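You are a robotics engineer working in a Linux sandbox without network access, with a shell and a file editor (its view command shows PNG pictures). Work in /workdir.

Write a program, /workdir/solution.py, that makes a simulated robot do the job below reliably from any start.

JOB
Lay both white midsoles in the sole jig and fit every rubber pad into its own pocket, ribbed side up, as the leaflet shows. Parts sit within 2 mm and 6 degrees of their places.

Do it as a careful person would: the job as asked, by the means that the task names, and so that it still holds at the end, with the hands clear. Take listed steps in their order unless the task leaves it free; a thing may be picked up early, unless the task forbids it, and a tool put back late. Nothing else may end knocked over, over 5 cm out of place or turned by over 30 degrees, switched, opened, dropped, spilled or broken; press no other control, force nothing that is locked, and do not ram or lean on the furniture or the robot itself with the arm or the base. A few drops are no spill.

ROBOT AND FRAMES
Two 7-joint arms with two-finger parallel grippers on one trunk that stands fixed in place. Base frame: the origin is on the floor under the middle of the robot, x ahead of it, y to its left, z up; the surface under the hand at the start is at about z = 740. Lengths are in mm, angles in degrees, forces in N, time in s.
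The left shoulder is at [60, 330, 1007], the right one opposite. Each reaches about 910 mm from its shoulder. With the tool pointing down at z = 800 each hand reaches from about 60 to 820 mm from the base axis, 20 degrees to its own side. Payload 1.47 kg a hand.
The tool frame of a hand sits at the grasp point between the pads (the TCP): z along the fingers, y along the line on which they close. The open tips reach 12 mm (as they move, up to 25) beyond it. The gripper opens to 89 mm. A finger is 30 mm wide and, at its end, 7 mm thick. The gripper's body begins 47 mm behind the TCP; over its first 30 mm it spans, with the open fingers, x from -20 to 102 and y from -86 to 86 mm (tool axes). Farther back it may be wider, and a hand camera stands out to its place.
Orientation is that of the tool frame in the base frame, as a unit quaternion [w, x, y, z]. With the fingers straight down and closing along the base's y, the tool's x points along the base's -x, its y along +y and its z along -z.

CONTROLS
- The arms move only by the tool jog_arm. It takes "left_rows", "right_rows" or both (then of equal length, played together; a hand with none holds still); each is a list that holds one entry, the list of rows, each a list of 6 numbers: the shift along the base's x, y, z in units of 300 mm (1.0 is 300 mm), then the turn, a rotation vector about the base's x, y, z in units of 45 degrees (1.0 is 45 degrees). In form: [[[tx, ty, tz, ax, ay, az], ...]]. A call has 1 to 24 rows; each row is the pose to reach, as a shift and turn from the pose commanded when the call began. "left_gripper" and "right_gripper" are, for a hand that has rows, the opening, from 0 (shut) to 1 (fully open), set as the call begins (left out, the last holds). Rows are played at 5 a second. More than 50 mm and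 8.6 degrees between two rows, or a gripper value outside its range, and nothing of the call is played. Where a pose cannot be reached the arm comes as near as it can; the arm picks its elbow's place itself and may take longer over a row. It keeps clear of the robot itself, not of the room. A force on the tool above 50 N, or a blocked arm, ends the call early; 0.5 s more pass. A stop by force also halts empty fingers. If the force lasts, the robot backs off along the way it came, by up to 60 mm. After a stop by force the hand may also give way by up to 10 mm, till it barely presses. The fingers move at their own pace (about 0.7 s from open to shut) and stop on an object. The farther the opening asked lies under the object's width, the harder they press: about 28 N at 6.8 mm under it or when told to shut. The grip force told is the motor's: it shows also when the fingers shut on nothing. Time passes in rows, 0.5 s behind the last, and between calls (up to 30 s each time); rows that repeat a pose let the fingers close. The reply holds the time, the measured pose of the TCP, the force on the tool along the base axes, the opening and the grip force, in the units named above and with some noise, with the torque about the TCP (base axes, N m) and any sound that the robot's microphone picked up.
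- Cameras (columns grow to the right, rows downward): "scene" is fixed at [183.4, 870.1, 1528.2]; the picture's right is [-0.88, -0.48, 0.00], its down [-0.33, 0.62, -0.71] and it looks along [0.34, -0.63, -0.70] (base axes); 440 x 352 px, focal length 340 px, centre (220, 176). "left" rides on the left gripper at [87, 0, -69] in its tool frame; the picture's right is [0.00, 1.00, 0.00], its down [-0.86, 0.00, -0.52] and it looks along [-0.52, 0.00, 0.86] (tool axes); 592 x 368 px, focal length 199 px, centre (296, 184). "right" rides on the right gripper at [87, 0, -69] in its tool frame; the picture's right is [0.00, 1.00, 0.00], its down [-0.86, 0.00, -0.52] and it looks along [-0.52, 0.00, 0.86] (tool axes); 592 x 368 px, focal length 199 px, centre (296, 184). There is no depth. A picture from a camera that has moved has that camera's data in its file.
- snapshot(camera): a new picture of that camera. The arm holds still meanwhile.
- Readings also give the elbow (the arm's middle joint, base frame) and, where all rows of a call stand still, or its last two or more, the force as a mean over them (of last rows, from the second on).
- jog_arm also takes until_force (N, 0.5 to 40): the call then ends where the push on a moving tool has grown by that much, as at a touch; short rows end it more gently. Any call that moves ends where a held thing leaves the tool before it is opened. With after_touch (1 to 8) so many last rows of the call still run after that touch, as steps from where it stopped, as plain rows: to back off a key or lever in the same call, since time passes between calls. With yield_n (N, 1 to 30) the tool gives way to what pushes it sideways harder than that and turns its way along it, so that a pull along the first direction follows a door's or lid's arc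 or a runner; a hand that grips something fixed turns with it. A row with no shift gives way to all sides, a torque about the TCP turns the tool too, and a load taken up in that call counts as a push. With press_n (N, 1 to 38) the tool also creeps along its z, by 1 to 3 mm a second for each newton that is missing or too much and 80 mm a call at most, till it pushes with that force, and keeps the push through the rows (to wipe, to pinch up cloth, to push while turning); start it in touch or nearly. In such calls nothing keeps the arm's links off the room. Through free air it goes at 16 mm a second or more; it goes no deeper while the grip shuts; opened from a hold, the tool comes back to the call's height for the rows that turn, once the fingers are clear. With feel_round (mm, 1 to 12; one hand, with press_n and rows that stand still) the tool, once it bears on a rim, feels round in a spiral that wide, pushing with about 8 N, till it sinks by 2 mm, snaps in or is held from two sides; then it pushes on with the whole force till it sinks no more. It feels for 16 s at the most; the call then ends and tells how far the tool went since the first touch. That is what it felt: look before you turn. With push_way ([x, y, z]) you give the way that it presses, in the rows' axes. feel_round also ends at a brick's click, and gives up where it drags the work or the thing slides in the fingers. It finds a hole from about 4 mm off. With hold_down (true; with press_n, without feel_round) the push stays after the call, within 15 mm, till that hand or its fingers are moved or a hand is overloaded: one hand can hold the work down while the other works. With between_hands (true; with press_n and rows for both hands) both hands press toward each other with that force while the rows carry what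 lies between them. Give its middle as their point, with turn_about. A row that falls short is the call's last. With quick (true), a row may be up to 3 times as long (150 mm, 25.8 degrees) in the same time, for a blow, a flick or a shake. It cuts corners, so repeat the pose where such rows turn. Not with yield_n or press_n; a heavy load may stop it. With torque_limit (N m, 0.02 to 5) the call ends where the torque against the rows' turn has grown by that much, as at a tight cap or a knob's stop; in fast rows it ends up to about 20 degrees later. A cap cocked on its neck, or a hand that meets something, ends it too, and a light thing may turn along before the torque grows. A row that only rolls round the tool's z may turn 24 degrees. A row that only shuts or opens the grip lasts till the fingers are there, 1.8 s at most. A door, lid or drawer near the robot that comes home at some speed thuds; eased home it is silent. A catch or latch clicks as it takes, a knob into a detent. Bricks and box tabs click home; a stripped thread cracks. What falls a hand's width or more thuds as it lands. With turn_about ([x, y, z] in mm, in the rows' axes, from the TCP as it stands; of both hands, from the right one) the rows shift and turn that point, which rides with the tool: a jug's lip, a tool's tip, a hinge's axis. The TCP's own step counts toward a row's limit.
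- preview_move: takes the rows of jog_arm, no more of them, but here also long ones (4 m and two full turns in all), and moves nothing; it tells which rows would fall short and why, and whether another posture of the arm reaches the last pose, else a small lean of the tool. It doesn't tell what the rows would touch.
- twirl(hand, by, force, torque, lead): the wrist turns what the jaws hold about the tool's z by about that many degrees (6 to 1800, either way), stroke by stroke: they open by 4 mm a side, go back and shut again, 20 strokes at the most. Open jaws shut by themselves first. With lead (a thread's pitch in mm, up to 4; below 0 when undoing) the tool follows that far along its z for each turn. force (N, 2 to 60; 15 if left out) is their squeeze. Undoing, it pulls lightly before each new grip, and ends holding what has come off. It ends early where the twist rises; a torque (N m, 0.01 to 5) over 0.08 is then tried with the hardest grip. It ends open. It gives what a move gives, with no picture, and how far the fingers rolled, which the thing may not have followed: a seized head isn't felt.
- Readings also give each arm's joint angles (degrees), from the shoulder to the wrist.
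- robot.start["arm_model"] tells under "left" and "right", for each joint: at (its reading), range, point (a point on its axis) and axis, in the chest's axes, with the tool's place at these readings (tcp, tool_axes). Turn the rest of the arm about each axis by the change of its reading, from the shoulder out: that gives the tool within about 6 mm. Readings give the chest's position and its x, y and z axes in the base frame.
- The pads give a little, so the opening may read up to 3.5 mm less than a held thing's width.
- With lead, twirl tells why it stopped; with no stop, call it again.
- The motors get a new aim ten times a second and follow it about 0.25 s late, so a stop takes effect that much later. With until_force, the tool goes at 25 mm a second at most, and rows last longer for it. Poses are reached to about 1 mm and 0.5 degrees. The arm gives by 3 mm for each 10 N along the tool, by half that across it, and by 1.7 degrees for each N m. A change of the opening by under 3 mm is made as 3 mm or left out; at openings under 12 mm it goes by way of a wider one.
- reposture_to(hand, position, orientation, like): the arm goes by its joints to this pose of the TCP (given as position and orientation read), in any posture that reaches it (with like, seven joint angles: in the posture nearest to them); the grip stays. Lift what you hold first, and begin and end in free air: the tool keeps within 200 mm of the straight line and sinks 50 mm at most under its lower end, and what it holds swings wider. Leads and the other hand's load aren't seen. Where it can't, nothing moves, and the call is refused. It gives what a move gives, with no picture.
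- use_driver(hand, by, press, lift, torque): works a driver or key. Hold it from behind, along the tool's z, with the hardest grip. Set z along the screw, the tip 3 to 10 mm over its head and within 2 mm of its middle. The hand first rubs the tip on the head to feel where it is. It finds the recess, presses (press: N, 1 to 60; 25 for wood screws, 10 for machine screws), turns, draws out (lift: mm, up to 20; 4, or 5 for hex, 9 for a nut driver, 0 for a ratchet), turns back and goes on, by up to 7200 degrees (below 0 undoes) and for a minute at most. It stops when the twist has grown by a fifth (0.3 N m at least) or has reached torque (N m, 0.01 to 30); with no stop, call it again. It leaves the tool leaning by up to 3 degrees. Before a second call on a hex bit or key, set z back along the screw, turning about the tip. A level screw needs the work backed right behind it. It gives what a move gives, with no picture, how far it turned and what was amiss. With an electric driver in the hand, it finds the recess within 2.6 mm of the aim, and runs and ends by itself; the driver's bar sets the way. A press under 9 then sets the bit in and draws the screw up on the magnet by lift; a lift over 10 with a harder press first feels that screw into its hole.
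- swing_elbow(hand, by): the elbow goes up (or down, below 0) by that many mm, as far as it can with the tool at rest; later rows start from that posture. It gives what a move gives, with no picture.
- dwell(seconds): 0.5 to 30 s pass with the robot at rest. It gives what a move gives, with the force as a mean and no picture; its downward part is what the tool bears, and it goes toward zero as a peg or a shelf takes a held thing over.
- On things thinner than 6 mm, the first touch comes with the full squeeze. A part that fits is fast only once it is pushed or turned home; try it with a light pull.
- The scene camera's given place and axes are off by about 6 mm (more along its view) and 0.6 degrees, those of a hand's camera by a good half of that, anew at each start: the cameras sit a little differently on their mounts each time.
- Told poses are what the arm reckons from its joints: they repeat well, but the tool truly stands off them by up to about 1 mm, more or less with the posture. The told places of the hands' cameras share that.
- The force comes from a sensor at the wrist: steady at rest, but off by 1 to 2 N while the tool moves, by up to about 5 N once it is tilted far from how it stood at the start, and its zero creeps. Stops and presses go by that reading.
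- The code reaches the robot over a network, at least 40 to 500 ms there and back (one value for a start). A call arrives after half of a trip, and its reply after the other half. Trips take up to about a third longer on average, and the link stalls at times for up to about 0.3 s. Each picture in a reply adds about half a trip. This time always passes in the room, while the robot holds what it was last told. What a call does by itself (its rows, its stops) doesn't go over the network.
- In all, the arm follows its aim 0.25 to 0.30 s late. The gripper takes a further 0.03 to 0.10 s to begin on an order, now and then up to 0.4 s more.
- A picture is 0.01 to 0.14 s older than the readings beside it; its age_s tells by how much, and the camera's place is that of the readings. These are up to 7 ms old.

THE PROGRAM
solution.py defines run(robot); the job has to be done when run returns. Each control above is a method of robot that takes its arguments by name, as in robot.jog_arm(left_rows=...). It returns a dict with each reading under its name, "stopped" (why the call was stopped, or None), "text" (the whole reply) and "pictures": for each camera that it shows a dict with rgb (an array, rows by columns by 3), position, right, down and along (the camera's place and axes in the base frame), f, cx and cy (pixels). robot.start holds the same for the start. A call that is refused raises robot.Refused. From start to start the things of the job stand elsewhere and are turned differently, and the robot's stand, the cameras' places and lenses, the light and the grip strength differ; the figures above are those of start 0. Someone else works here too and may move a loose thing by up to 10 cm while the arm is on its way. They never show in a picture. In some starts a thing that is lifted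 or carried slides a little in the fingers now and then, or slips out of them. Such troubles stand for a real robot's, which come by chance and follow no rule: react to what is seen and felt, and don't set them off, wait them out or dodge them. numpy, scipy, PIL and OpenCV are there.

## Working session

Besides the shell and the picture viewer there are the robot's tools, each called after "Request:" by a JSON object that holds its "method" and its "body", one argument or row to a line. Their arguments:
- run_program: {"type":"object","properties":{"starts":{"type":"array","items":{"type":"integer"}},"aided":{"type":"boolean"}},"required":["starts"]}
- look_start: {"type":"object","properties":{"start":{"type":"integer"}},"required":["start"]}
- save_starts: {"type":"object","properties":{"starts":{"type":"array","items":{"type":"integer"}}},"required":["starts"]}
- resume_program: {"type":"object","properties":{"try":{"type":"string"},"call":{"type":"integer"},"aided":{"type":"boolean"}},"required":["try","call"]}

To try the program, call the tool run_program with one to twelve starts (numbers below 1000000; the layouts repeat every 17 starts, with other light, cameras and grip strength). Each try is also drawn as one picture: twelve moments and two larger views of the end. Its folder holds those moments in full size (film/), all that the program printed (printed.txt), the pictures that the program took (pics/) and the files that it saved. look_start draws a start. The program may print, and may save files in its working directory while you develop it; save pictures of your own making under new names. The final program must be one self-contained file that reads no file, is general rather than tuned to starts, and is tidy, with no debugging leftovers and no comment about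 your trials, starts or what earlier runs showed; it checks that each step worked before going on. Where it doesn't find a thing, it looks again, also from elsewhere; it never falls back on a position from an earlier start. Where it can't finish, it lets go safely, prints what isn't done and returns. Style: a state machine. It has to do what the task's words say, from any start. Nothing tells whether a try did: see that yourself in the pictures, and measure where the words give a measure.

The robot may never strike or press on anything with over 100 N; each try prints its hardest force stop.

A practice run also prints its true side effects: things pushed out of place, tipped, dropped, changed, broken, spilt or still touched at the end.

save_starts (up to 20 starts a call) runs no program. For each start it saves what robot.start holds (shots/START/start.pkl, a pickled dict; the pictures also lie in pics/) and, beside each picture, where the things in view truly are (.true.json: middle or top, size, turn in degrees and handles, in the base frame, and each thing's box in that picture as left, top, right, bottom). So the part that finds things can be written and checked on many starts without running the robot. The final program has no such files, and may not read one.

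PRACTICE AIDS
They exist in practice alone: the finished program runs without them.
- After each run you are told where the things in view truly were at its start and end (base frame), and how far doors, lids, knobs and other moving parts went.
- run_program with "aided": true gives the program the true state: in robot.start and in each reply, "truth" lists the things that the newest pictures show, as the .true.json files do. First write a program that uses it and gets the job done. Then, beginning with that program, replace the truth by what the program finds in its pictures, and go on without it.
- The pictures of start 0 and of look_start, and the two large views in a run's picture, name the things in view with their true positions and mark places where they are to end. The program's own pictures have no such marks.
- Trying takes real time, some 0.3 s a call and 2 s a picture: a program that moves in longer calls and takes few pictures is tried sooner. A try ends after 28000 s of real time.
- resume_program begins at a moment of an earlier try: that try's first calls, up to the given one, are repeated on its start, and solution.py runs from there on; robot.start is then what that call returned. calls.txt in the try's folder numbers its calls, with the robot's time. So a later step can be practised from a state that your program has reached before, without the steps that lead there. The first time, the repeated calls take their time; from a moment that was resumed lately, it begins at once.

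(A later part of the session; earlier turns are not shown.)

```bash
cd /workdir && cat src/c_*.py src/d_*.py
```

```text
# ---------------------------------------------------------------- the arms

FULL_OPENING = 88.9
SHOULDER, WRIST_BACK, WRIST_OUT, STRETCH = np.array([60.0, 330.0, 1007.0]), 247.0, 76.0, 640.0
POINTING_DOWN = np.diag([-1.0, 1.0, -1.0])


def tip_length(opening):
    """How far the finger tips reach beyond the TCP."""
    return float(np.interp(opening, (0, 12.9, 26.9, 39.9, 52.8, 70.7, 88.9), (24.4, 25.1, 24.9, 24.3, 22.5, 18.4, 12.2)))


def block(xs, ys, zs):
    return np.array(list(product(xs, ys, zs)), float)


def finger_solids(opening):
    """The fingers and their levers as convex solids in the tool frame."""
    tip, face = tip_length(opening), opening / 2
    solids = [block((-15, 15), (face, face + 7), (tip, tip - 12)),
              block((-15, 15), (face, face + 12.5), (tip - 11, tip - 44)),
              np.vstack([block((-16, 16), (face + 4, face + 24), (tip - 34, tip - 50)),
                         block((-16, 16), (5, min(face + 51, 86)), (-47, -62))])]
    return solids + [solid * (1, -1, 1) for solid in solids]


def finger_points(opening):
    """Points all round the ends of both fingers, in the tool frame."""
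    tip, face = tip_length(opening), opening / 2
    finger = np.vstack([block(range(-15, 16, 6), (face, face + 7), tip - np.array([0, 4, 8])),
                        block(range(-15, 16, 6), (face, face + 12.5), tip - np.array([11, 20, 30, 40]))])
    return np.vstack([finger, finger * (1, -1, 1)])


FINGER_FACE = block(np.arange(-15, 15.1), (0,), np.arange(-12, 0.1, 0.5))
PALM = block((-26, 26), (-55, 55), (-47, -90))
HAND_BULK = np.vstack([block((-26, 0, 26), (-55, -20, 20, 55), (-47, -68)),
                       block((-38, 0, 38), (-55, -20, 20, 55), (-90, -120, -150)),
                       block((60, 85, 110), (-13, 13), (-63, -97)), block((-58,), (-20, 20), (-80, -117)),
                       block((-42, 0, 42), (-42, 0, 42), (-180, -215, -250, -290))])


class Pose(namedtuple('Pose', 'xyz yaw lean')):
    """A tool pose. At yaw 0 the camera rides on the robot's side; lean is the way and angle the tips swing out."""

    @property
    def axes(self):
        return rotation((self.lean[1], -self.lean[0], 0)) @ rotation((0, 0, self.yaw)) @ POINTING_DOWN

    def moved(self, x=0.0, y=0.0, z=0.0):
        return self._replace(xyz=self.xyz + (x, y, z))

    def at_z(self, z):
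        return self.moved(z=z - self.xyz[2])

    def world(self, points):
        return np.asarray(points, float) @ self.axes.T + self.xyz

    def toward(self, other, share):
        return Pose(*(a + (b - a) * share for a, b in zip(self, other)))

    def gap_to(self, other):
        return float(np.abs(np.hstack(self) - np.hstack(other)).max())

    def steps_to(self, other, stride, turn):
        angle = abs(other.yaw - self.yaw) + np.linalg.norm(other.lean - self.lean)
        count = int(max(1, np.ceil(np.linalg.norm(other.xyz - self.xyz) / stride), np.ceil(angle / turn)))
        return [self.toward(other, (k + 1) / count) for k in range(count)]

    def overhang(self, opening):
        """How far the lowest corner of the fingers lies under the TCP."""
        return self.xyz[2] - self.world(np.vstack(finger_solids(opening)[::3]))[:, 2].min()


def upright(xyz, yaw):
    return Pose(np.array(xyz, float), float(yaw), np.zeros(2))


def pose_from(xyz, axes, near_yaw):
    lean = np.degrees(np.arctan2(np.linalg.norm(axes[:2, 2]), -axes[2, 2])) * heading(bearing(axes[:, 2]))
    yaw = -bearing(Pose(xyz, 0.0, lean).axes.T @ axes[:, 0])
    return Pose(xyz, near_yaw + wrap(yaw - near_yaw), lean)


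class Arm:
    def __init__(self, robot, name):
        self.robot, self.name, self.side = robot, name, 1 if name == 'left' else -1
        self.shoulder = SHOULDER * (1, self.side, 1)
        self.reply, self.mount = robot.start, np.zeros(6)
        turn = self.side * (self.read('joint angles')[6] + 180)
        self.aim = upright(self.read('position'), self.outward(self.read('position')) + turn)
        self.aim = self.home = self.pose
        camera = robot.start['pictures'][name]
        axes = Rotation.from_matrix([camera['right'], camera['down'], camera['along']]).as_matrix()
        self.eye, self.lens = (camera['position'] - self.aim.xyz) @ self.aim.axes, axes @ self.aim.axes

    def read(self, what):
        return np.array(self.reply[f'{self.name}_{what}'], float)

    @property
    def opening(self):
        return float(self.read('gripper_width'))

    @property
    def pose(self):
        axes = Rotation.from_quat(np.roll(self.read('orientation'), -1)).as_matrix()
        return pose_from(self.read('position'), axes, self.aim.yaw)

    def outward(self, xy):
        return bearing(np.asarray(xy[:2]) - self.shoulder[:2])

    def unwound(self, pose):
        """The same pose, with its yaw counted within the range of the wrist."""
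        out = self.outward(pose.xyz)
        return pose._replace(yaw=out + self.side * (self.side * (pose.yaw - out) % 360))

    def slack(self, pose):
        """How much farther the arm could stretch, and how much farther the wrist could turn."""
        along = pose.axes[:, 2]
        wrist = pose.xyz - WRIST_BACK * along - self.shoulder
        axial = wrist @ along
        radial = np.linalg.norm(wrist - axial * along) - WRIST_OUT
        out = self.outward(pose.xyz)
        turn = self.side * (pose.yaw - out)
        sideways = abs(pose.lean @ heading(out + 90))
        return min(STRETCH - np.hypot(axial, radial), radial - 130), min(turn, 360 - turn) - 12 - sideways

    def reaches(self, pose):
        return min(self.slack(pose)) >= 0

    def play(self, poses, opening=None, force=None):
        """Runs through the poses, or until a force is felt; returns why it stopped early, if it did."""
        options = {'until_force': force} if force else {}
        if opening is not None:
            options[f'{self.name}_gripper'] = float(np.clip(opening / FULL_OPENING, 0, 1))
        for first in range(0, len(poses), 20):
            part, back = poses[first:first + 20], self.aim.axes.T
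            rows = [np.r_[(pose.xyz - self.aim.xyz) / 300,
                          Rotation.from_matrix(pose.axes @ back).as_rotvec(degrees=True) / 45].tolist() for pose in part]
            self.reply = self.robot.jog_arm(**{f'{self.name}_rows': [rows]}, **options)
            self.aim = part[-1]
            stopped = self.reply['stopped']
            if stopped or 'out of reach' in self.reply['text'] or (not force and self.pose.gap_to(self.aim) > 4):
                self.aim = self.pose
                return stopped or 'short of its goal'
        return None

    def move(self, *goals, opening=None, stride=40):
        poses = []
        for begin, goal in zip((self.aim, *goals), goals):
            poses += begin.steps_to(goal, stride, 8)
        return self.play(poses + poses[-1:], opening)

    def set_opening(self, opening):
        self.play([self.aim] * 3, opening)

    def touch(self, goal, force):
        """Goes down toward the goal until the tool meets something, and rests on it; tells whether it did."""
        if self.play(self.aim.steps_to(goal, 1.5, 8), force=force):
            return True
        held_up = self.pose.xyz[2] - self.aim.xyz[2]
        if held_up > 2:
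            self.play([self.aim.moved(z=held_up)])
        return held_up > 2

    @property
    def swivel(self):
        """How far the elbow stands to the side of its upright posture."""
        return abs((self.read('elbow') - self.shoulder)[:2] @ heading(self.outward(self.aim.xyz) + 90))

    @property
    def winding(self):
        """How far the upper arm or the forearm is rolled out of its upright posture."""
        return np.abs(self.read('joint angles')[[2, 4]]).max()

    def raise_elbow(self):
        self.reply = self.robot.swing_elbow(hand=self.name, by=300)
        self.aim = self.pose

    def reposture(self):
        """Takes up the upright posture anew; the tool swings about on the way."""
        out = self.outward(self.aim.xyz)
        like = [-self.side * out, 5, 0, 115, 0, 60, self.side * (self.aim.yaw - out) - 180]
        self.reply = self.robot.reposture_to(hand=self.name, position=self.read('position').tolist(),
                                             orientation=self.read('orientation').tolist(), like=[float(a) for a in like])
        self.aim = self.unwound(self.pose)

    def look(self):
        picture, pose = self.robot.snapshot(camera=self.name)['pictures'][self.name], self.pose
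        view = View(picture, (pose.world(self.eye), self.lens @ pose.axes.T), self.mount)
        for solid in (*finger_solids(self.opening), PALM):
            view.hide(pose.world(solid), 1 if self.mount.any() else 7)
        return view


# ---------------------------------------------------------------- the room and ways through it

CRUISE = 46.0  # above the table: clears the jig with soles and pads in it
WORK_AREA_X, WORK_AREA = 520.0, (295.0, 410.0)  # the middle and half the size of where parts may be laid down
NO_LOAD = np.zeros((0, 3))


class Thing:
    """A loose part. Until a pad has been seen from near, only its kind and rough position are known.

    One that has fallen is astray: it may lie tilted, upside down or on top of something.
    """

    def __init__(self, kind, place, side=None, score=1.0):
        self.kind, self.place, self.side, self.score = kind, place, side, score
        self.astray, self.failed_lines = False, []

    @property
    def shape(self):
        return shape_of(self.kind, self.side or 1)

    @property
    def solid(self):
        if self.side is None:
            ring = self.shape.radius * np.array([heading(-angle) for angle in range(0, 360, 30)])
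            return self.place[:3] + np.vstack([at_height(ring, 0), at_height(ring, self.shape.height)])
        return self.shape.solid(self.place)

    def is_like(self, other):
        return self.kind == other.kind and apart(self.place, other.place)[0] < 25

    def failures(self, grip):
        """How often a grip much like this one has failed."""
        return sum(abs(wrap(2 * (grip.line - line))) < 20 for line in self.failed_lines)

    def read_as_overturned(self):
        """A part has the same outline as its mirror image turned upside down."""
        self.place = self.shape.place_around(self.shape.middle(self.place), attitude(self.place) * (-1, 1, -1))
        self.side = self.side if self.kind in ALIKE else -self.side


class Room:
    """What is known of the table and the things on it."""

    def __init__(self):
        self.table, self.jig, self.middle, self.leaflet = 740.0, None, None, None
        self.loose, self.lookalikes, self.soles, self.fitted, self.blocked_spots = [], [], {}, set(), []

    def open_sides(self, kind):
        return [side for side in SIDES if (kind, side) not in self.fitted]

    def seat(self, kind, side):
        """The place where a part belongs."""
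        if kind == 'sole':
            return shifted(self.jig, shape_of(kind, side).seat, JIG_HEIGHT)
        return shifted(self.soles[side], shape_of(kind, side).seat, SOLE_HEIGHT - POCKET_DEPTH)

    def hide_fitted(self, view, kinds, but=None):
        for kind, side in self.fitted - {but}:
            if kind in kinds:
                view.hide(shape_of(kind, side).solid(self.seat(kind, side), 0 if kind == 'sole' else POCKET_DEPTH), 1)

    def obstacles(self, but):
        """Outlines and heights of all that lies on the table."""
        jig = shape_of('jig')
        found = [(solid[:, :2], solid[:, 2].max()) for solid in (thing.solid for thing in self.loose if thing is not but)]
        found += [(self.jig[:2] + turned(grown(bed, 7), self.jig[3]), self.table + 35) for bed in jig.beds.values()]
        return [*found, (jig.footprint(self.jig), self.table + JIG_HEIGHT)]

    def relief(self, sheet, but):
        """The height of what is known to lie on each cell of a sheet."""
        jig = shape_of('jig')
        tops = [(self.jig, jig.outline, JIG_HEIGHT), *((self.jig, pin, JIG_HEIGHT + PIN_HEIGHT) for pin in jig.pins)]
        for side, place in self.soles.items():
            sole = shape_of('sole', side)
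            tops.append((place, sole.outline, SOLE_HEIGHT))
            tops += [(place, pocket, SOLE_HEIGHT - POCKET_DEPTH + PAD_HEIGHT * ((kind, side) in self.fitted))
                     for kind, pocket in sole.pockets.items()]
        tops = [to_world(place, at_height(outline, z)) for place, outline, z in tops]
        tops += [np.split(thing.solid, 2)[1] for thing in self.loose if thing is not but]
        heights = np.full((sheet.size,) * 2, self.table)
        for top in tops:
            fill(heights, sheet.cells(top[:, :2]), top[:, 2].max())
        return heights

    def finger_gap(self, pose, opening, but):
        """How much room the fingers have beside them."""
        points = pose.world(finger_points(opening))
        return min(gap_outside(outline, points[points[:, 2] < top + 2]).min(initial=99.0)
                   for outline, top in self.obstacles(but))

    def bare_table(self, but):
        """A sheet over the work area, and for each of its cells how far the bare table reaches around it."""
        middle = np.array([WORK_AREA_X, self.middle[1]])
        sheet = Sheet(middle, max(WORK_AREA) + 10, self.table, 2.0)
        outlines = [outline for outline, _ in self.obstacles(but)] + [xy + box(30, 30) for xy in self.blocked_spots]
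        if self.leaflet is not None:
            outlines.append(self.leaflet_solid()[:, :2])
        bare = np.zeros((sheet.size,) * 2, np.uint8)
        fill(bare, sheet.cells(middle + box(*WORK_AREA)), 1)
        for outline in outlines:
            fill(bare, sheet.cells(hull_of(outline)), 0)
        return sheet, cv2.distanceTransform(bare, cv2.DIST_L2, 5) * sheet.cell

    def leaflet_solid(self):
        ridge = LEAFLET_HEIGHT / np.tan(np.radians(LEAFLET_LEAN))
        ends = (-LEAFLET_WIDTH / 2, LEAFLET_WIDTH / 2)
        return to_world(self.leaflet, np.vstack([block(ends, (0, LEAFLET_DEPTH), (0,)),
                                                 block(ends, (ridge,), (LEAFLET_HEIGHT,))]))

    def leaflet_gap(self, points):
        if self.leaflet is None:
            return np.inf
        x, y, z = ((points - self.leaflet[:3]) @ attitude(self.leaflet)).T
        c, s = heading(LEAFLET_LEAN)
        return np.max([z * c - y * s, np.abs(x) - LEAFLET_WIDTH / 2, z - LEAFLET_HEIGHT, y - LEAFLET_DEPTH], 0).min()

    def clear(self, pose, opening, load=NO_LOAD, margin=10.0):
        """Whether the hand and its load keep off the leaflet, and the hand's body above all that lies on the table."""
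        bulk = pose.world(HAND_BULK)
        rest = pose.world(np.vstack([*finger_solids(opening), load]))
        over_jig = self.jig is None or np.linalg.norm(bulk[:, :2] - self.jig[:2], axis=1) < 200
        return ((bulk[:, 2] > self.table + np.where(over_jig, 42, 28 if self.open_sides('sole') else 17)).all()
                and self.leaflet_gap(np.vstack([bulk, rest])) > margin)

    def lifted(self, pose, opening, load=NO_LOAD, extra=0.0):
        lowest = min(pose.xyz[2] - pose.overhang(opening), pose.world(load)[:, 2].min(initial=np.inf))
        cruise = max([self.table + CRUISE, *(thing.solid[:, 2].max() + 10 for thing in self.loose if thing.astray)])
        return pose.moved(z=max(0.0, cruise + extra - lowest))

    def route(self, arm, goal, opening, load=NO_LOAD):
        """A way up, across and down to the goal, drawn back toward the robot where the leaflet is in the way."""
        first, last = (self.lifted(pose, opening, load) for pose in (arm.aim, goal))
        ways = []
        for back in (0, 50, 100, 170, 250):
            limit = max(max(first.xyz[0], last.xyz[0]) - back, min(first.xyz[0], last.xyz[0]) - back / 2, 400)
            corners = [first, *(pose.moved(x=min(0, limit - pose.xyz[0])) for pose in (first, last)), last]
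            across = [self.lifted(pose, opening, load) for a, b in zip(corners, corners[1:])
                      if a.gap_to(b) > 0.01 for pose in a.steps_to(b, 35, 7.5)]
            if all(self.clear(pose, opening, load, 6) for pose in across):
                ways.append([first, *across, goal])
                if all(min(arm.slack(pose)) > -8 for pose in across):
                    return ways[-1]
        return ways[0] if ways else None

    def sight(self, arm, target, height, ahead, yaws=None):
        """The pose from which the hand's camera has the target best in view, and what speaks against it."""
        out = heading(arm.outward(target))
        if yaws is None:
            yaws = arm.outward(target) + arm.side * np.arange(30, 331, 30)
        best = None, np.inf
        for lean, back, yaw in product((0, 16, 32, 44), (0, 30, 60, 100, 150), yaws):
            cost = back + 1.2 * lean + 0.06 * abs(yaw - arm.aim.yaw)
            if cost >= best[1]:
                continue
            pose = Pose(np.zeros(3), yaw, lean * out)
            eye = target + np.r_[-ahead * heading(yaw) - back * out, height]
            pose = self.lifted(pose.moved(*(eye - pose.world(arm.eye))), FULL_OPENING / 2)
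            right, down, along = arm.lens @ ((target - pose.world(arm.eye)) @ pose.axes)
            in_view = abs(right) < 0.9 * along and -0.72 * along < down < 0.15 * along
            line = np.linspace(pose.world(arm.eye), target, 12)
            if in_view and arm.reaches(pose) and self.clear(pose, FULL_OPENING, margin=14) and self.leaflet_gap(line) > 4:
                best = pose, cost
        return best
```

```bash
cd /workdir && cat src/e_*.py
```

```text
# ---------------------------------------------------------------- finding things

RIBS_SHOW = 0.015  # the least strength of a pattern of ribs


def find_leaflet(views, table):
    """The middle of the leaflet's front edge, found by the dark pictures on its sheet."""
    sheet = np.array(list(product(np.arange(-200.0, 201, 13), np.arange(8.0, 240, 11))))
    ink = np.max([depth_inside(patch, sheet) for patch in LEAFLET_PATCHES], 0).clip(-3, 3)
    c, s = heading(LEAFLET_LEAN)
    model = np.column_stack([sheet[:, 0], sheet[:, 1] * c, sheet[:, 1] * s])

    def scores(view, corners, yaw):
        points = at_height(corners, table)[:, None] + model @ rotation((0, 0, yaw)).T
        colours, valid = view.sample(view.project(points))
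        count = valid.sum(1, keepdims=True) + 1e-6
        a, b = ((part - (part * valid).sum(1, keepdims=True) / count) * valid for part in (-np.log(colours[..., 0]), ink))
        return (a * b).sum(1) / np.sqrt(((a * a).sum(1) + 1) * ((b * b).sum(1) + 1)) * np.sqrt(count[:, 0] / len(ink))

    centre, score = np.array([790.0, 0.0, -90.0]), 0.0
    for spans, steps in (((170, 400, 30), (20, 20, 6)), ((24, 24, 6), (6, 6, 2)), ((6, 6, 2), (1.5, 1.5, 0.5))):
        xs, ys, yaws = (np.arange(c - span, c + span + 0.1, step) for c, span, step in zip(centre, spans, steps))
        corners = np.array(list(product(xs, ys)))
        table_of_scores = np.array([np.sort([scores(view, corners, yaw) for view in views], 0)[-2:].mean(0) for yaw in yaws])
        turn, corner = np.unravel_index(table_of_scores.argmax(), table_of_scores.shape)
        centre, score = np.r_[corners[corner], yaws[turn]], table_of_scores.max()
    return flat_place(centre, table, centre[2]), score


def sheet_before(view, z, cell, half=420):
    """The stretch of table that a camera has well in view."""
    return Sheet(view.eye[:2] + 0.5 * view.axes[2, :2] * (view.eye[2] - z), half, z, cell)


def match_part(view, shape, sheet, yaws):
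    """Roughly where the jig or a midsole is on a sheet."""
    colours, valid = view.from_above(sheet)
    channel, coarse = (BLUE, 5.0) if shape.kind == 'sole' else (RED, 7.0)
    return match(np.log(colours @ channel), valid, shape, sheet, yaws, coarse)[0][1]


def find_part(view, shape, sheet, yaws, edges=None):
    """The best fit of the jig or of a midsole that lies level on a sheet."""
    reaches = (4, 2.5, 1.5) if shape.kind == 'sole' else (9, 5, 3, 2)
    return fit_edges([view], edges or shape.edges, match_part(view, shape, sheet, yaws), (8, 8, 4, 4, 0.6, 0.6), reaches)


def share_of_table(view, sheet, taken=()):
    """Each cell's colour as a share of the colour of the bare table around it, and where that is known."""
    colours, valid = view.from_above(sheet)
    bare = valid.astype(np.uint8)
    for outline in taken:
        fill(bare, sheet.cells(grown(outline, 5)), 0)
    small = (sheet.size // 4,) * 2
    logs, bare = (cv2.resize(part, small, interpolation=cv2.INTER_AREA) for part in (np.log(colours), bare.astype(np.float32)))
    weight = bare = (bare > 0.99).astype(np.float32)
    typical = np.median(logs[bare >= bare.max()], 0)
    for sigma in (50, 35, 22):
        sigma /= 4 * sheet.cell
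        table = (blur(logs * weight[..., None], sigma) + 1e-3 * typical) / (blur(weight, sigma)[..., None] + 1e-3)
        gap = logs - table
        weight = bare * (0.01 + ((gap.mean(2) > -0.12) & (np.ptp(gap, axis=2) < 0.2))).astype(np.float32)
    return colours / np.exp(cv2.resize(table, (sheet.size,) * 2)), valid


def colour_cells(share, kind):
    """Where the colour is that of this kind of pad."""
    def split(colour):
        return np.log(colour.mean(-1)), colour / colour.mean(-1, keepdims=True)

    (light, tint), (own_light, own_tint) = split(share), split(np.array(COLOURS[kind]))
    off = np.linalg.norm(tint - own_tint, axis=-1)
    if kind == 'outer':
        return (off < 0.1) & (np.abs(light - own_light + 0.04) < 0.28)
    if kind == 'heel':
        return (off < 0.2) & (light < own_light + 0.45)
    rival = np.min([np.linalg.norm(tint - split(np.array(other))[1], axis=-1) for other in COLOURS.values()], 0)
    return (off < 0.36) & (off <= rival) & (np.abs(light - own_light) < 0.7)


def pad_blobs(view, sheet, taken, kinds=COLOURS):
    """Patches of a pad's colour and size: (kind, xy, score)."""
    share, valid = share_of_table(view, sheet, taken)
    share = blur(share, 1.8 / sheet.cell)
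    bare = (np.abs(np.log(share)).max(2) < 0.33) & valid
    blobs = []
    for kind in kinds:
        cells = cv2.morphologyEx((colour_cells(share, kind) & valid).astype(np.uint8), cv2.MORPH_OPEN, np.ones((4, 4)))
        count, labels, stats, middles = cv2.connectedComponentsWithStats(cells)
        area = cv2.contourArea(shape_of(kind).outline.astype(np.float32)) / sheet.cell ** 2
        for label in range(1, count):
            size = np.log(stats[label, cv2.CC_STAT_AREA] / area) - 0.1
            if abs(size) < 0.9:
                away = cv2.distanceTransform((labels != label).astype(np.uint8), cv2.DIST_L2, 3) * sheet.cell
                alone = bare[(away > 7) & (away < 14)].mean()
                blobs.append((kind, sheet.xy(*middles[label]), np.exp(-size ** 2) * (0.2 + 0.8 * alone ** 2)))
    return blobs


def gather_pads(blobs, table):
    """Joins the sightings from several views. What truly lies on the table is seen at one spot from everywhere."""
    things = []
    for kind, xy, score in sorted(blobs, key=lambda blob: -blob[2]):
        same = [thing for thing in things if thing.kind == kind and np.linalg.norm(thing.place[:2] - xy) < 22]
        if same:
            gap = xy - same[0].place[:2]
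            score *= np.exp(-(gap @ gap) / 20 ** 2)
            same[0].place[:2] += gap * score / (same[0].score + score)
            same[0].score += score
        else:
            things.append(Thing(kind, flat_place(xy, table, 0), score=score))
    return things


def rib_direction(grooves, offsets, where=1):
    """The yaw (up to half a turn) of the ribs around the middle of a sheet, and how strongly they show."""
    window = where * np.exp(-(offsets ** 2).sum(2) / (2 * 9.0 ** 2))
    shade = ((grooves - np.average(grooves, weights=window)) * window / window.sum()).ravel()
    yaws = np.arange(0.0, 180, 2)
    phases = offsets.reshape(-1, 2) @ np.array([heading(yaw + 90) for yaw in yaws]).T / GROOVE_PITCH
    strength = np.abs(shade @ np.exp(2j * np.pi * phases))
    return yaws[strength.argmax()], strength.max()


def grooves_on(view, kind, place):
    """The thin dark lines on top of a pad that lies level about there: a sheet, their depth, and where it is valid."""
    sheet = Sheet(place, shape_of(kind).radius + 12, place[2] + PAD_HEIGHT, 0.7)
    colours, valid = view.from_above(sheet)
    image = blur(np.log(colours @ shape_of(kind).vivid), 0.7).astype(np.float32)
    filled = cv2.morphologyEx(image, cv2.MORPH_CLOSE, cv2.getStructuringElement(cv2.MORPH_ELLIPSE, (7, 7)))
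    return sheet, valid * (image - filled), valid


def identify_pad(view, kind, near):
    """Which of the pair lies there, and how: the readings (side, fit), the best first, and how its ribs show."""
    sheet, grooves, valid = grooves_on(view, kind, near)
    yaw, ribs = rib_direction(grooves, sheet.points()[..., :2] - near[:2])
    readings = []
    for side in SIDES if kind not in ALIKE else (1,):
        shape = shape_of(kind, side)
        for _, place in match(grooves, valid, shape, sheet, (yaw, yaw - 180), 3.0):
            by_outline = fit_edges([view], [shape.rim], np.r_[near[:2], place[2:]], (6, 6, 0, 1, 0, 0), (8, 5, 3)).place
            shifts = ((0, 0), (-2, 0), (2, 0), (0, -GROOVE_PITCH), (0, GROOVE_PITCH))
            fits = [fit_edges([view], [shape.rim, shape.ribs], start, (3, 3, 0, 4, 0, 0), (2, 1.5, 1))
                    for start in (by_outline, *(shifted(place, shift, 0) for shift in shifts))]
            readings.append((side, min(fits, key=lambda fit: fit.misfit)))
    return sorted(readings, key=lambda reading: reading[1].misfit), ribs


class Finder:
    """Finds a part that is astray, in pictures taken from several sides of where it is believed to be."""

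    def __init__(self, room, thing):
        self.room, self.thing, self.views = room, thing, []
        self.sheet = Sheet(thing.place, 150, room.table, 1.5)
        self.relief = room.relief(self.sheet, thing)
        self.near = np.r_[thing.place[:2], self.sheet.values(self.relief, thing.place[None])[0] + 8]

    def add(self, view):
        room, thing = self.room, self.thing
        room.hide_fitted(view, [thing.kind])
        for other in (*room.loose, *room.lookalikes):
            if other.kind == thing.kind and other is not thing:
                view.hide(other.solid)
        if room.leaflet is not None:
            view.hide(room.leaflet_solid())
        self.views.append(view)

    def lies_level(self):
        """Whether the part lies flat on the bare table, either way up; its place is then set exactly so."""
        thing, table = self.thing, self.room.table
        outline = at_height(along_outline(grown(thing.shape.outline, -1), 3)[0], thing.shape.height / 2)
        level = (abs(attitude(thing.place)[2, 2]) > 0.75 and thing.shape.middle(thing.place)[2] < table + thing.shape.height / 2 + 4
                 and self.sheet.values(self.relief, to_world(thing.place, outline)).max() < table + 1)
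        if level:
            if tilt_of(thing.place) > 90:
                thing.read_as_overturned()
            thing.place = flat_place(thing.shape.middle(thing.place), table, thing.place[3])
        return level


class SoleFinder(Finder):
    height = 210

    def right_side_up(self):
        return tilt_of(self.thing.place) < 45

    def find(self):
        thing = self.thing
        starts = [match_part(view, thing.shape, Sheet(self.near, 240, self.room.table + top, 2.5), range(0, 360, 5))
                  for view in self.views for top in (20, 32, 44)]
        for _ in range(3):
            fit = max((fit_edges(self.views, thing.shape.edges, start, (8, 8, 8, 4, 8, 8), (10, 7, 5, 3, 2, 1.5))
                       for start in starts), key=lambda fit: fit.quality * min(fit.count, 500))
            starts = [fit.place + (0, 0, 0, 0, 0, roll) for roll in (0, -12, 12)]
        if fit.quality > 0.5:
            thing.place = fit.place
            thing.astray = not self.lies_level()
        return fit.quality > 0.5


def sharp_edges(view):
    """For each pixel, how much of a sharp edge it is (0 to 1), as a vector across it. A shadow's edge is soft."""
    logs = np.log(view.rgb + 8)
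    fine, coarse = (np.stack(np.gradient(blur(logs, sigma), axis=(1, 0)), 3) for sigma in (0.9, 2.6))
    size = np.linalg.norm(fine, axis=3, keepdims=True) + 1e-6
    strength = np.clip((size - np.linalg.norm(coarse, axis=3, keepdims=True)) / 0.04, 0, 1)
    clearest = strength.argmax(2)[:, :, None]
    return np.take_along_axis(fine * strength / size, clearest, 2)[:, :, 0] * view.free[..., None]


def resting_poses(shape):
    """The ways in which a pad can rest on a level top, on a face or on edge: (axes, height of its middle)."""
    poses = [(np.diag([way, 1.0, way]), shape.height / 2) for way in (1, -1)]
    hull = hull_of(shape.outline)
    for corner, after, normal in zip(hull, np.roll(hull, -1, 0), side_normals(hull)):
        if np.linalg.norm(after - corner) > 6:
            poses.append((rotation((90, 0, 0)) @ rotation((0, 0, -90 - bearing(normal))), corner @ normal))
    return poses


class PadFinder(Finder):
    height = 150

    def __init__(self, room, thing):
        super().__init__(room, thing)
        self.shape, self.random = shape_of(thing.kind), np.random.default_rng(0)
        self.sheet.z = blur(self.relief, 4) + 8
        self.floor = cv2.erode(self.relief, np.ones((3, 3))) - 0.5
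        self.patches, self.row_sums, self.edges = [], [], []

    def add(self, view):
        """Takes in a picture, and moves `near` to where a patch of the pad's colour shows best in all so far."""
        super().add(view)
        likeness, points = self.likeness(view), self.sheet.points()
        self.patches.append(cv2.remap(likeness, view.project(points).astype(np.float32), None, cv2.INTER_LINEAR))
        mean = np.mean(self.patches, 0)
        _, most, _, (column, row) = cv2.minMaxLoc(blur(mean, 4) - 0.5 * (blur(mean, 16) + 1))
        if most > -0.2:
            self.near = points[row, column]
        sums = np.cumsum(likeness, 1)
        self.row_sums.append(sums - sums[:, [int(np.clip(view.project(self.near)[0], 0, sums.shape[1] - 1))]])
        self.edges.append(sharp_edges(view))

    def likeness(self, view):
        """For each pixel: 1 where it has the pad's colour, -1 where not, 0 where that cannot be told."""
        kind, (colours, valid) = self.thing.kind, view.from_above(self.sheet, 75)
        share = blur(view.rgb + 1, 0.8) / np.percentile(colours[valid & (self.relief < self.room.table + 1)], 65, axis=0)
        cells, shaded = colour_cells(share, kind), np.zeros(view.free.shape, bool)
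        if kind == 'outer':
            off = [np.ptp(np.log(share / colour), axis=2) for colour in (COLOURS[kind], PLATE_COLOUR, SOLE_COLOUR)]
            grey = (np.argmin(off, 0) == 0) & (off[0] < 0.25)
            cells, shaded = grey & (np.abs(share.mean(2) - 0.5) < 0.17), grey & (share.mean(2) < 0.5)
        cells = cv2.morphologyEx(cells.astype(np.float32), cv2.MORPH_OPEN, np.ones((3, 3)))
        return np.clip(6 * (blur(cells, 1.2) - 0.2), shaded - np.float32(1), 1) * view.free

    def rate(self, middles, axes):
        """Rates many poses at once by the colour within their silhouettes and the edges along them, less a fine for
        sinking into things. Also tells how well the worse of colour and edges bears each pose out (0 to 1)."""
        rim, normals = along_outline(self.shape.outline, 3)
        around, up = middles[:, None] + rim @ axes[:, :, :2].transpose(0, 2, 1), axes[:, None, :, 2] * PAD_HEIGHT
        area = inside = length = along = 0
        for view, sums, edges in zip(self.views, self.row_sums, self.edges):
            eyes = np.einsum('nj,njk->nk', view.eye - middles, axes)
            facing = eyes[:, :2] @ normals.T > (rim * normals).sum(1)
            corners = view.project(around + np.where(facing == (eyes[:, 2:] > 0), -0.47, 0.47)[..., None] * up)
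            steps = np.roll(corners, -1, 1) - corners
            pixels = (corners + steps / 2).astype(np.float32)
            right, down = np.moveaxis(steps, 2, 0) * np.sign((pixels[..., 0] * steps[..., 1]).sum(1, keepdims=True))
            across = cv2.remap(edges, pixels, None, cv2.INTER_LINEAR)
            area += (pixels[..., 0] * down).sum(1)
            inside += (cv2.remap(sums, pixels - np.float32((0.5, 0)), None, cv2.INTER_LINEAR) * down).sum(1)
            length += np.hypot(right, down).sum(1)
            along += np.abs(across[..., 0] * down - across[..., 1] * right).sum(1)
        skin = np.hstack([around - up / 2, around + up / 2, (around + middles[:, None] - up)[:, ::2] / 2])
        sunk = np.clip(self.sheet.values(self.floor, skin) - skin[..., 2], 0, 5).mean(1)
        return inside + 8 * along - 0.7 * sunk * area, np.minimum((1 + inside / area) / 2, along / length)

    def improve(self, middles, axes, freedom, kept, worth=1.0):
        """Takes the best of many poses and improves them by ever smaller random steps: (score, quality, place)."""
        brood, best = 30, np.argsort(-self.rate(middles, axes)[0])[:kept]
        for step in np.geomspace(3, 0.3, 30):
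            noise = self.random.normal(size=(kept * brood, 6)) * step * freedom
            noise[::brood] = 0
            middles = np.repeat(middles[best], brood, 0) + noise[:, :3]
            axes = Rotation.from_rotvec(4 * noise[:, 3:], degrees=True).as_matrix() @ np.repeat(axes[best], brood, 0)
            score, quality = self.rate(middles, axes)
            best = score.reshape(kept, brood).argmax(1) + brood * np.arange(kept)
        top = score.argmax()
        return worth * score[top], quality[top], self.shape.place_around(middles[top], axes[top])

    def fit(self):
        """How well the pad is found, and its place. Poses in which it rests on the table are preferred."""
        count, rests, spread = 4000, resting_poses(self.shape), self.shape.radius / 4
        middles = self.near + self.random.normal(size=(count, 3)) * (spread, spread, 6)
        yaws = Rotation.from_rotvec(self.random.uniform(0, 2 * np.pi, (count, 1)) * (0, 0, 1)).as_matrix()
        tilts = self.random.normal(size=(count, 3)) * (1, 1, 0) * self.random.choice((0.1, 0.4, 1.0), (count, 1))
        fits = [self.improve(at_height(middles[::4, :2], self.room.table + height), yaws[::4] @ axes, (1, 1, 0, 0, 0, 1), 5)
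                for axes, height in rests]
        fits += [self.improve(middles, Rotation.from_rotvec(tilts).as_matrix() @ yaws @ axes, 1, 24, worth=0.9)
                 for axes, _ in rests[:2]]
        return max(fits, key=lambda fit: fit[0])[1:]

    def right_side_up(self):
        """Whether ribs show on the upper face of the pad, which lies about level."""
        thing, strengths = self.thing, []
        for view in self.views:
            sheet, grooves, _ = grooves_on(view, thing.kind, thing.place)
            face = np.zeros(grooves.shape, np.uint8)
            fill(face, sheet.cells(thing.shape.footprint(thing.place)), 1)
            face = cv2.erode(face, np.ones((9, 9)))
            strengths.append(rib_direction(grooves, sheet.points()[..., :2] - thing.place[:2], face)[1])
        return max(strengths) > RIBS_SHOW / 2

    def find(self):
        thing, (quality, place) = self.thing, self.fit()
        if quality < 0.52:
            return False
        believed, thing.place, thing.side = attitude(thing.place)[:, 2], place, self.shape.side
        if not self.lies_level():
            if attitude(place)[:, 2] @ believed < 0:
                thing.read_as_overturned()
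        elif self.right_side_up():
            thing.astray = False
        else:
            thing.read_as_overturned()
        return True


def pocket_filled(view, kind, side, sole):
    """Whether a pocket shows its pad's colour rather than its own."""
    def colour(place, points):
        colours, valid = view.sample(view.project(to_world(place, points))[None])
        return np.log(np.median(colours[valid] if valid.any() else colours[0], 0))

    pad = shape_of(kind, side)
    inside = colour(sole, at_height(pad.seat + 0.6 * along_outline(pad.outline, 2)[0], SOLE_HEIGHT + 3))
    white = colour(sole, at_height(along_outline(grown(shape_of('sole', side).outline, -2.3), 3)[0], SOLE_HEIGHT))
    share = inside - white + np.log(SOLE_COLOUR)
    own, empty = (np.ptp(gap) + 0.15 * abs(gap.mean()) for gap in share - np.log([COLOURS[kind], POCKET_COLOUR]))
    return own < empty


def calibrate_mount(views, places, table):
    """How a camera sits on its mount, from pictures of the jig taken with the wrist turned different ways.

    Returns the mount, the jig's place and the typical gap in pixels that is left.
    """
    shape, views = shape_of('jig'), [copy(view) for view in views]
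    traces = [view.trace(shape.lines.values(), place, 1.5) for view, place in zip(views, places)]

    def gaps(guess):
        jig, parts = flat_place(guess[6:], table, guess[8]), []
        for view, (points, pixels, across, weight, *_) in zip(views, traces):
            view.eye, view.axes = view.camera(guess[:6])
            parts.append(((view.project(to_world(jig, points)) - pixels) * across).sum(1) * np.sqrt(weight))
        return np.concatenate([*parts, guess[:6] / (2, 2, 4, 0.4, 0.4, 0.4)])

    result = least_squares(gaps, np.r_[np.zeros(6), places[0][:2], places[0][3]], loss='soft_l1', f_scale=0.7)
    return result.x[:6], flat_place(result.x[6:], table, result.x[8]), float(np.median(np.abs(result.fun)))
```

```bash
cd /workdir && cat src/f_*.py
```

```text
# ---------------------------------------------------------------- planning a move

SEAT_DEPTHS = {'sole': 12.0, 'flex': 3.3}  # how far down the fingers reach; a pad's pocket leaves them 4.5
PAD_SEAT_DEPTH, FIRM_DEPTH = 4.5, 8.0
SHIFT_COST = 3.0
PITCHES = (0, -8, 8, -16, 16, -24, 24)
QUARTER_TURNS = {33: -57, -57: 33}  # the pitch of the hand before and after it stands a pad on edge

Plan = namedtuple('Plan', 'hold goal side')  # side is None where the part is only shifted on the table
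Push = namedtuple('Push', 'arm begin end')


class Hold(namedtuple('Hold', 'arm shape grip flip pitch depth')):
    """A way to take a part: flip turns the hand round, pitch leans it about the line on which the fingers close."""

    @property
    def opening(self):
        return min(self.grip.width + 12, FULL_OPENING)

    def pose(self, place):
        yaw = place[3] + self.grip.line - 90 + self.flip
        pose = Pose(np.zeros(3), yaw, self.pitch * heading(yaw))
        face = pose.world(FINGER_FACE + (0, 0, tip_length(self.grip.width)))
        lowest = face[:, 2].min()
        middle = face[face[:, 2] < lowest + self.depth, :2].mean(0)
        xy = place[:2] + turned(self.grip.point, place[3]) - middle
        return self.arm.unwound(pose.moved(*xy, self.shape.solid(place)[:, 2].max() - self.depth - lowest))


class Load:
    """A part as it sits between the fingers."""

    def __init__(self, shape, place, pose):
        self.shape = shape
        self.origin, self.axes = (place[:3] - pose.xyz) @ pose.axes, pose.axes.T @ attitude(place)
        self.points = (shape.solid(place) - pose.xyz) @ pose.axes

    def place(self, pose):
        return place_from(pose.world(self.origin), pose.axes @ self.axes)

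    def pose(self, place, tilt):
        axes = rotation((tilt[1], -tilt[0], 0)) @ attitude(place) @ self.axes.T
        return pose_from(place[:3] - axes @ self.origin, axes, 0.0)


def workable(room, arm, pose, opening, load=NO_LOAD, spare=0.0):
    """Whether the hand can take this pose, and come straight down to it."""
    return all(min(arm.slack(at)) >= spare and room.clear(at, opening, load)
               for at in (pose, room.lifted(pose, opening, load)))


def putting_pose(room, arm, load, place, opening, spare=0.0):
    """The pose that brings the load to a place, and by how much the load has to tilt for the arm to reach."""
    for tilt in (0, 1.5, 3, 4.5, 6, 8, 10):
        pose = arm.unwound(load.pose(place, tilt * heading(arm.outward(place))))
        if workable(room, arm, pose, opening, load.points, spare):
            return pose, tilt
    return None, np.inf


def picking_cost(room, thing, hold):
    pose = hold.pose(thing.place)
    if not workable(room, hold.arm, pose, hold.opening, spare=3):
        return np.inf
    return 2.0 * thing.failures(hold.grip) + 0.8 * max(0.0, 3 - room.finger_gap(pose, hold.opening, thing))


def seatings(room, arms, thing):
    """The holds with which a part can go into a seat, the easiest first: (cost, plan)."""
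    shape, found = thing.shape, []
    sides = room.open_sides(thing.kind) if thing.kind in ALIKE else [thing.side]
    for side, arm, flip, pitch in product(sides, arms, (0, 180), PITCHES):
        hold = Hold(arm, shape, shape.grips[0], flip, pitch, SEAT_DEPTHS.get(thing.kind, PAD_SEAT_DEPTH))
        seat = room.seat(thing.kind, side)
        pose, tilt = putting_pose(room, arm, Load(shape, seat, hold.pose(seat)), seat, hold.opening, spare=3)
        if pose is not None:
            winding = abs(arm.side * (pose.yaw - arm.outward(seat)) - 180)
            cost = (0.3 * abs(pitch) + tilt) * (2 if thing.kind == 'flex' else 1)
            found.append((cost + 0.004 * apart(thing.place, seat)[0] + 0.003 * winding, Plan(hold, seat, side)))
    return sorted(found, key=lambda option: option[0])


def shifting_goal(room, thing, hold, load, place, then=None):
    """A free place near `place`, and tilted like it, where a load can be laid to be taken up with another hold."""
    arm, shape = hold.arm, thing.shape
    sheet, bare = room.bare_table(thing)
    spots = sheet.points()[::10, ::10, :2][bare[::10, ::10] > min(shape.radius, 36) + 24]
    for spot in spots[np.argsort(np.linalg.norm(spots - place[:2], axis=1))]:
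        for turn in sorted(range(-175, 176, 25), key=abs):
            goal = np.r_[spot, 0, place[3] + arm.outward(spot) - arm.outward(place) + turn, place[4:]]
            if sheet.values(bare, shape.solid(goal)).min() < 21:
                continue
            pose = load.pose(goal, (0, 0))
            goal[2] = room.table - min(shape.solid(goal)[:, 2].min(), pose.xyz[2] - pose.overhang(hold.grip.width))
            if (workable(room, arm, arm.unwound(pose.moved(z=goal[2])), hold.opening, spare=15)
                    and (then is None or workable(room, then.arm, then.pose(goal), then.opening, spare=15))):
                return goal
    return None


def plan_shift(room, thing, holds, then=None):
    """A move to a free place with the cheapest of the holds (cost, hold) that allows one."""
    for cost, hold in sorted(holds, key=lambda option: option[0])[:6]:
        load = Load(thing.shape, thing.place, hold.pose(thing.place))
        goal = shifting_goal(room, thing, hold, load, thing.place, then) if cost < np.inf else None
        if goal is not None:
            return Plan(hold, goal, None)
    return None


def plan_move(room, arms, thing):
    """Takes a part straight to its seat if it lies well for that, or else to a place where it does."""
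    options = seatings(room, arms, thing)
    if not options:
        return None
    cost, direct = min(((cost + picking_cost(room, thing, plan.hold), plan) for cost, plan in options),
                       key=lambda option: option[0])
    if cost <= options[0][0] + SHIFT_COST:
        return direct
    shape, shifts = thing.shape, []
    depth = SEAT_DEPTHS['sole'] if thing.kind == 'sole' else FIRM_DEPTH
    for pitch in range(0, 56, 5):
        for arm, grip, flip, sign in product(arms, shape.grips, (0, 180), (-1, 1)[:1 + (pitch > 0)]):
            hold = Hold(arm, shape, grip, flip, sign * pitch, depth)
            extra = 0.1 * pitch + (0 if grip is shape.grips[0] else 1 + 0.02 * grip.width + 0.15 * grip.skew)
            shifts.append((extra + picking_cost(room, thing, hold), hold))
        if min(option[0] for option in shifts) < 0.1 * pitch:
            break
    return plan_shift(room, thing, shifts, options[0][1].hold) or (direct if cost < np.inf else None)


class Rescue:
    """Plans how a part that is astray gets back onto the table, and right side up.

    A pad that lies upside down is stood on edge, and one that stands on edge is tipped over.
    """

    def __init__(self, room, arms, thing):
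        self.room, self.arms, self.thing, self.place = room, arms, thing, thing.place
        shape, rim = thing.shape, along_outline(thing.shape.outline, 1.2)[0]
        self.walls = to_world(self.place, np.vstack([at_height(rim, z) for z in np.linspace(0, shape.height - RIB_HEIGHT, 5)]))
        self.middle = shape.middle(self.place)
        self.sheet = Sheet(self.middle, 110, room.table, 0.5)
        self.relief = cv2.dilate(room.relief(self.sheet, thing), np.ones((7, 7)))

    def plan(self):
        push = self.toppling() if self.thing.kind != 'sole' and 60 < tilt_of(self.place) < 120 else None
        if push:
            return push
        rolls = self.quarter_turns() if tilt_of(self.place) > 175 else []
        for _, hold, load, after in rolls:
            if workable(self.room, hold.arm, hold.pose(self.place), hold.opening, spare=3):
                goal = shifting_goal(self.room, self.thing, hold, load, after)
                if goal is not None:
                    return Plan(hold, goal, None)
        holds = []
        for pitch in (*PITCHES, -32, 32, -42, -52):
            if min((cost for cost, _ in holds), default=np.inf) > 1 + 0.15 * abs(pitch):
                holds += [(cost + 0.15 * abs(pitch), hold) for cost, hold in self.holds(range(0, 180, 6), pitch)
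                          if workable(self.room, hold.arm, hold.pose(self.place), hold.opening, spare=3)]
        return plan_shift(self.room, self.thing, holds, rolls[0][1] if rolls else None)

    def holds(self, lines, pitch):
        """The holds that close along these lines, each as deep as the things around allow: (cost, hold)."""
        for line, offset in product(lines, (0, -6, 6, -12, 12)):
            across, along = turned(self.walls[:, :2] - self.middle[:2], -line).T
            across = across[np.abs(along - offset) < 18]
            if np.ptp(across) > FULL_OPENING - 8:
                continue
            point = self.middle[:2] + turned([(across.min() + across.max()) / 2, offset], line)
            grip = Grip(turned(point - self.place[:2], -self.place[3]), line - self.place[3], np.ptp(across), 0.0)
            for flip in (0, 180):
                hold = Hold(self.arms[0], self.thing.shape, grip, flip, pitch, min(np.ptp(self.walls[:, 2]) + 2, 22))
                for _ in range(2):
                    points = hold.pose(self.place).world(np.vstack([finger_points(grip.width), finger_points(hold.opening)]))
                    lack = max(0.0, (self.sheet.values(self.relief, points) + 0.8 - points[:, 2]).max())
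                    hold = hold._replace(depth=max(hold.depth - lack, 0.5))
                cost = self.flaw(hold) + 2.0 * self.thing.failures(grip)
                if cost < 25:
                    for arm in self.arms:
                        yield cost + 0.002 * np.linalg.norm(point - arm.shoulder[:2]), hold._replace(arm=arm)

    def flaw(self, hold):
        """How poor a hold is: shallow, on slanting walls, on spots that do not face each other, or off centre."""
        pose, width = hold.pose(self.place), hold.grip.width
        x, y, z = ((self.walls - pose.xyz) @ pose.axes - (0, 0, tip_length(width))).T
        between, near = (np.abs(x) < 13) & (z < -1.5), (np.abs(x) < 21) & (z < 4)
        if between.sum() < 10:
            return np.inf
        spots = [np.column_stack([x, z])[between & (way > way[between].max() - 0.8)] for way in (y, -y)]
        skew = bearing((np.ptp(y[between]), cdist(*spots).min()))
        bite = min(-spot[:, 1].min() for spot in spots)
        off_centre = abs(np.vstack(spots)[:, 0].mean() - x.mean())
        return 0.2 * skew + np.ptp(y[near]) - np.ptp(y[between]) + max(0.0, 7 - bite) + 0.05 * off_centre

    def toppling(self):
        """A push with the shut fingers high up on the ribbed face, if there is room for it."""
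        room, ribs = self.room, bearing(attitude(self.place)[:, 2])
        sheet, bare = room.bare_table(self.thing)
        if sheet.values(bare, self.middle[None])[0] < 38:
            return None
        z = room.table + tip_length(0) + max(PAD_HEIGHT + 2.5, 0.7 * np.ptp(self.walls[:, 2]))
        for arm, turn in product(sorted(self.arms, key=lambda arm: abs(arm.shoulder[1] - self.middle[1])), (90, -90)):
            begin = arm.unwound(upright(np.r_[self.middle[:2] + 25 * heading(ribs), z], ribs + turn))
            end = begin.moved(*-33 * heading(ribs))
            if all(workable(room, arm, pose, 0, spare=3) for pose in (begin, end)):
                return Push(arm, begin, end)
        return None

    def quarter_turns(self):
        """Ways to stand a pad on edge, the best first: (cost, hold, load, place after)."""
        shape, found = self.thing.shape, []
        line = bearing(attitude(self.place)[:, :2] @ heading(shape.grips[0].line + 90))
        for pitch, then in QUARTER_TURNS.items():
            for cost, hold in self.holds([line], pitch):
                pose = hold.pose(self.place)
                load, rolled = Load(shape, self.place, pose), pose._replace(lean=then * heading(pose.yaw))
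                after, walls = load.place(rolled), rolled.world((self.walls - pose.xyz) @ pose.axes)
                base = walls[walls[:, 2] < walls[:, 2].min() + 1, :2] @ heading(line)
                fall = max(0.0, walls[:, 2].min() - rolled.xyz[2] + rolled.overhang(hold.grip.width))
                found.append((cost + 0.4 * fall + 0.3 * max(0.0, 18 - np.ptp(base)), hold, load, after))
        return sorted(found, key=lambda option: option[0])
```

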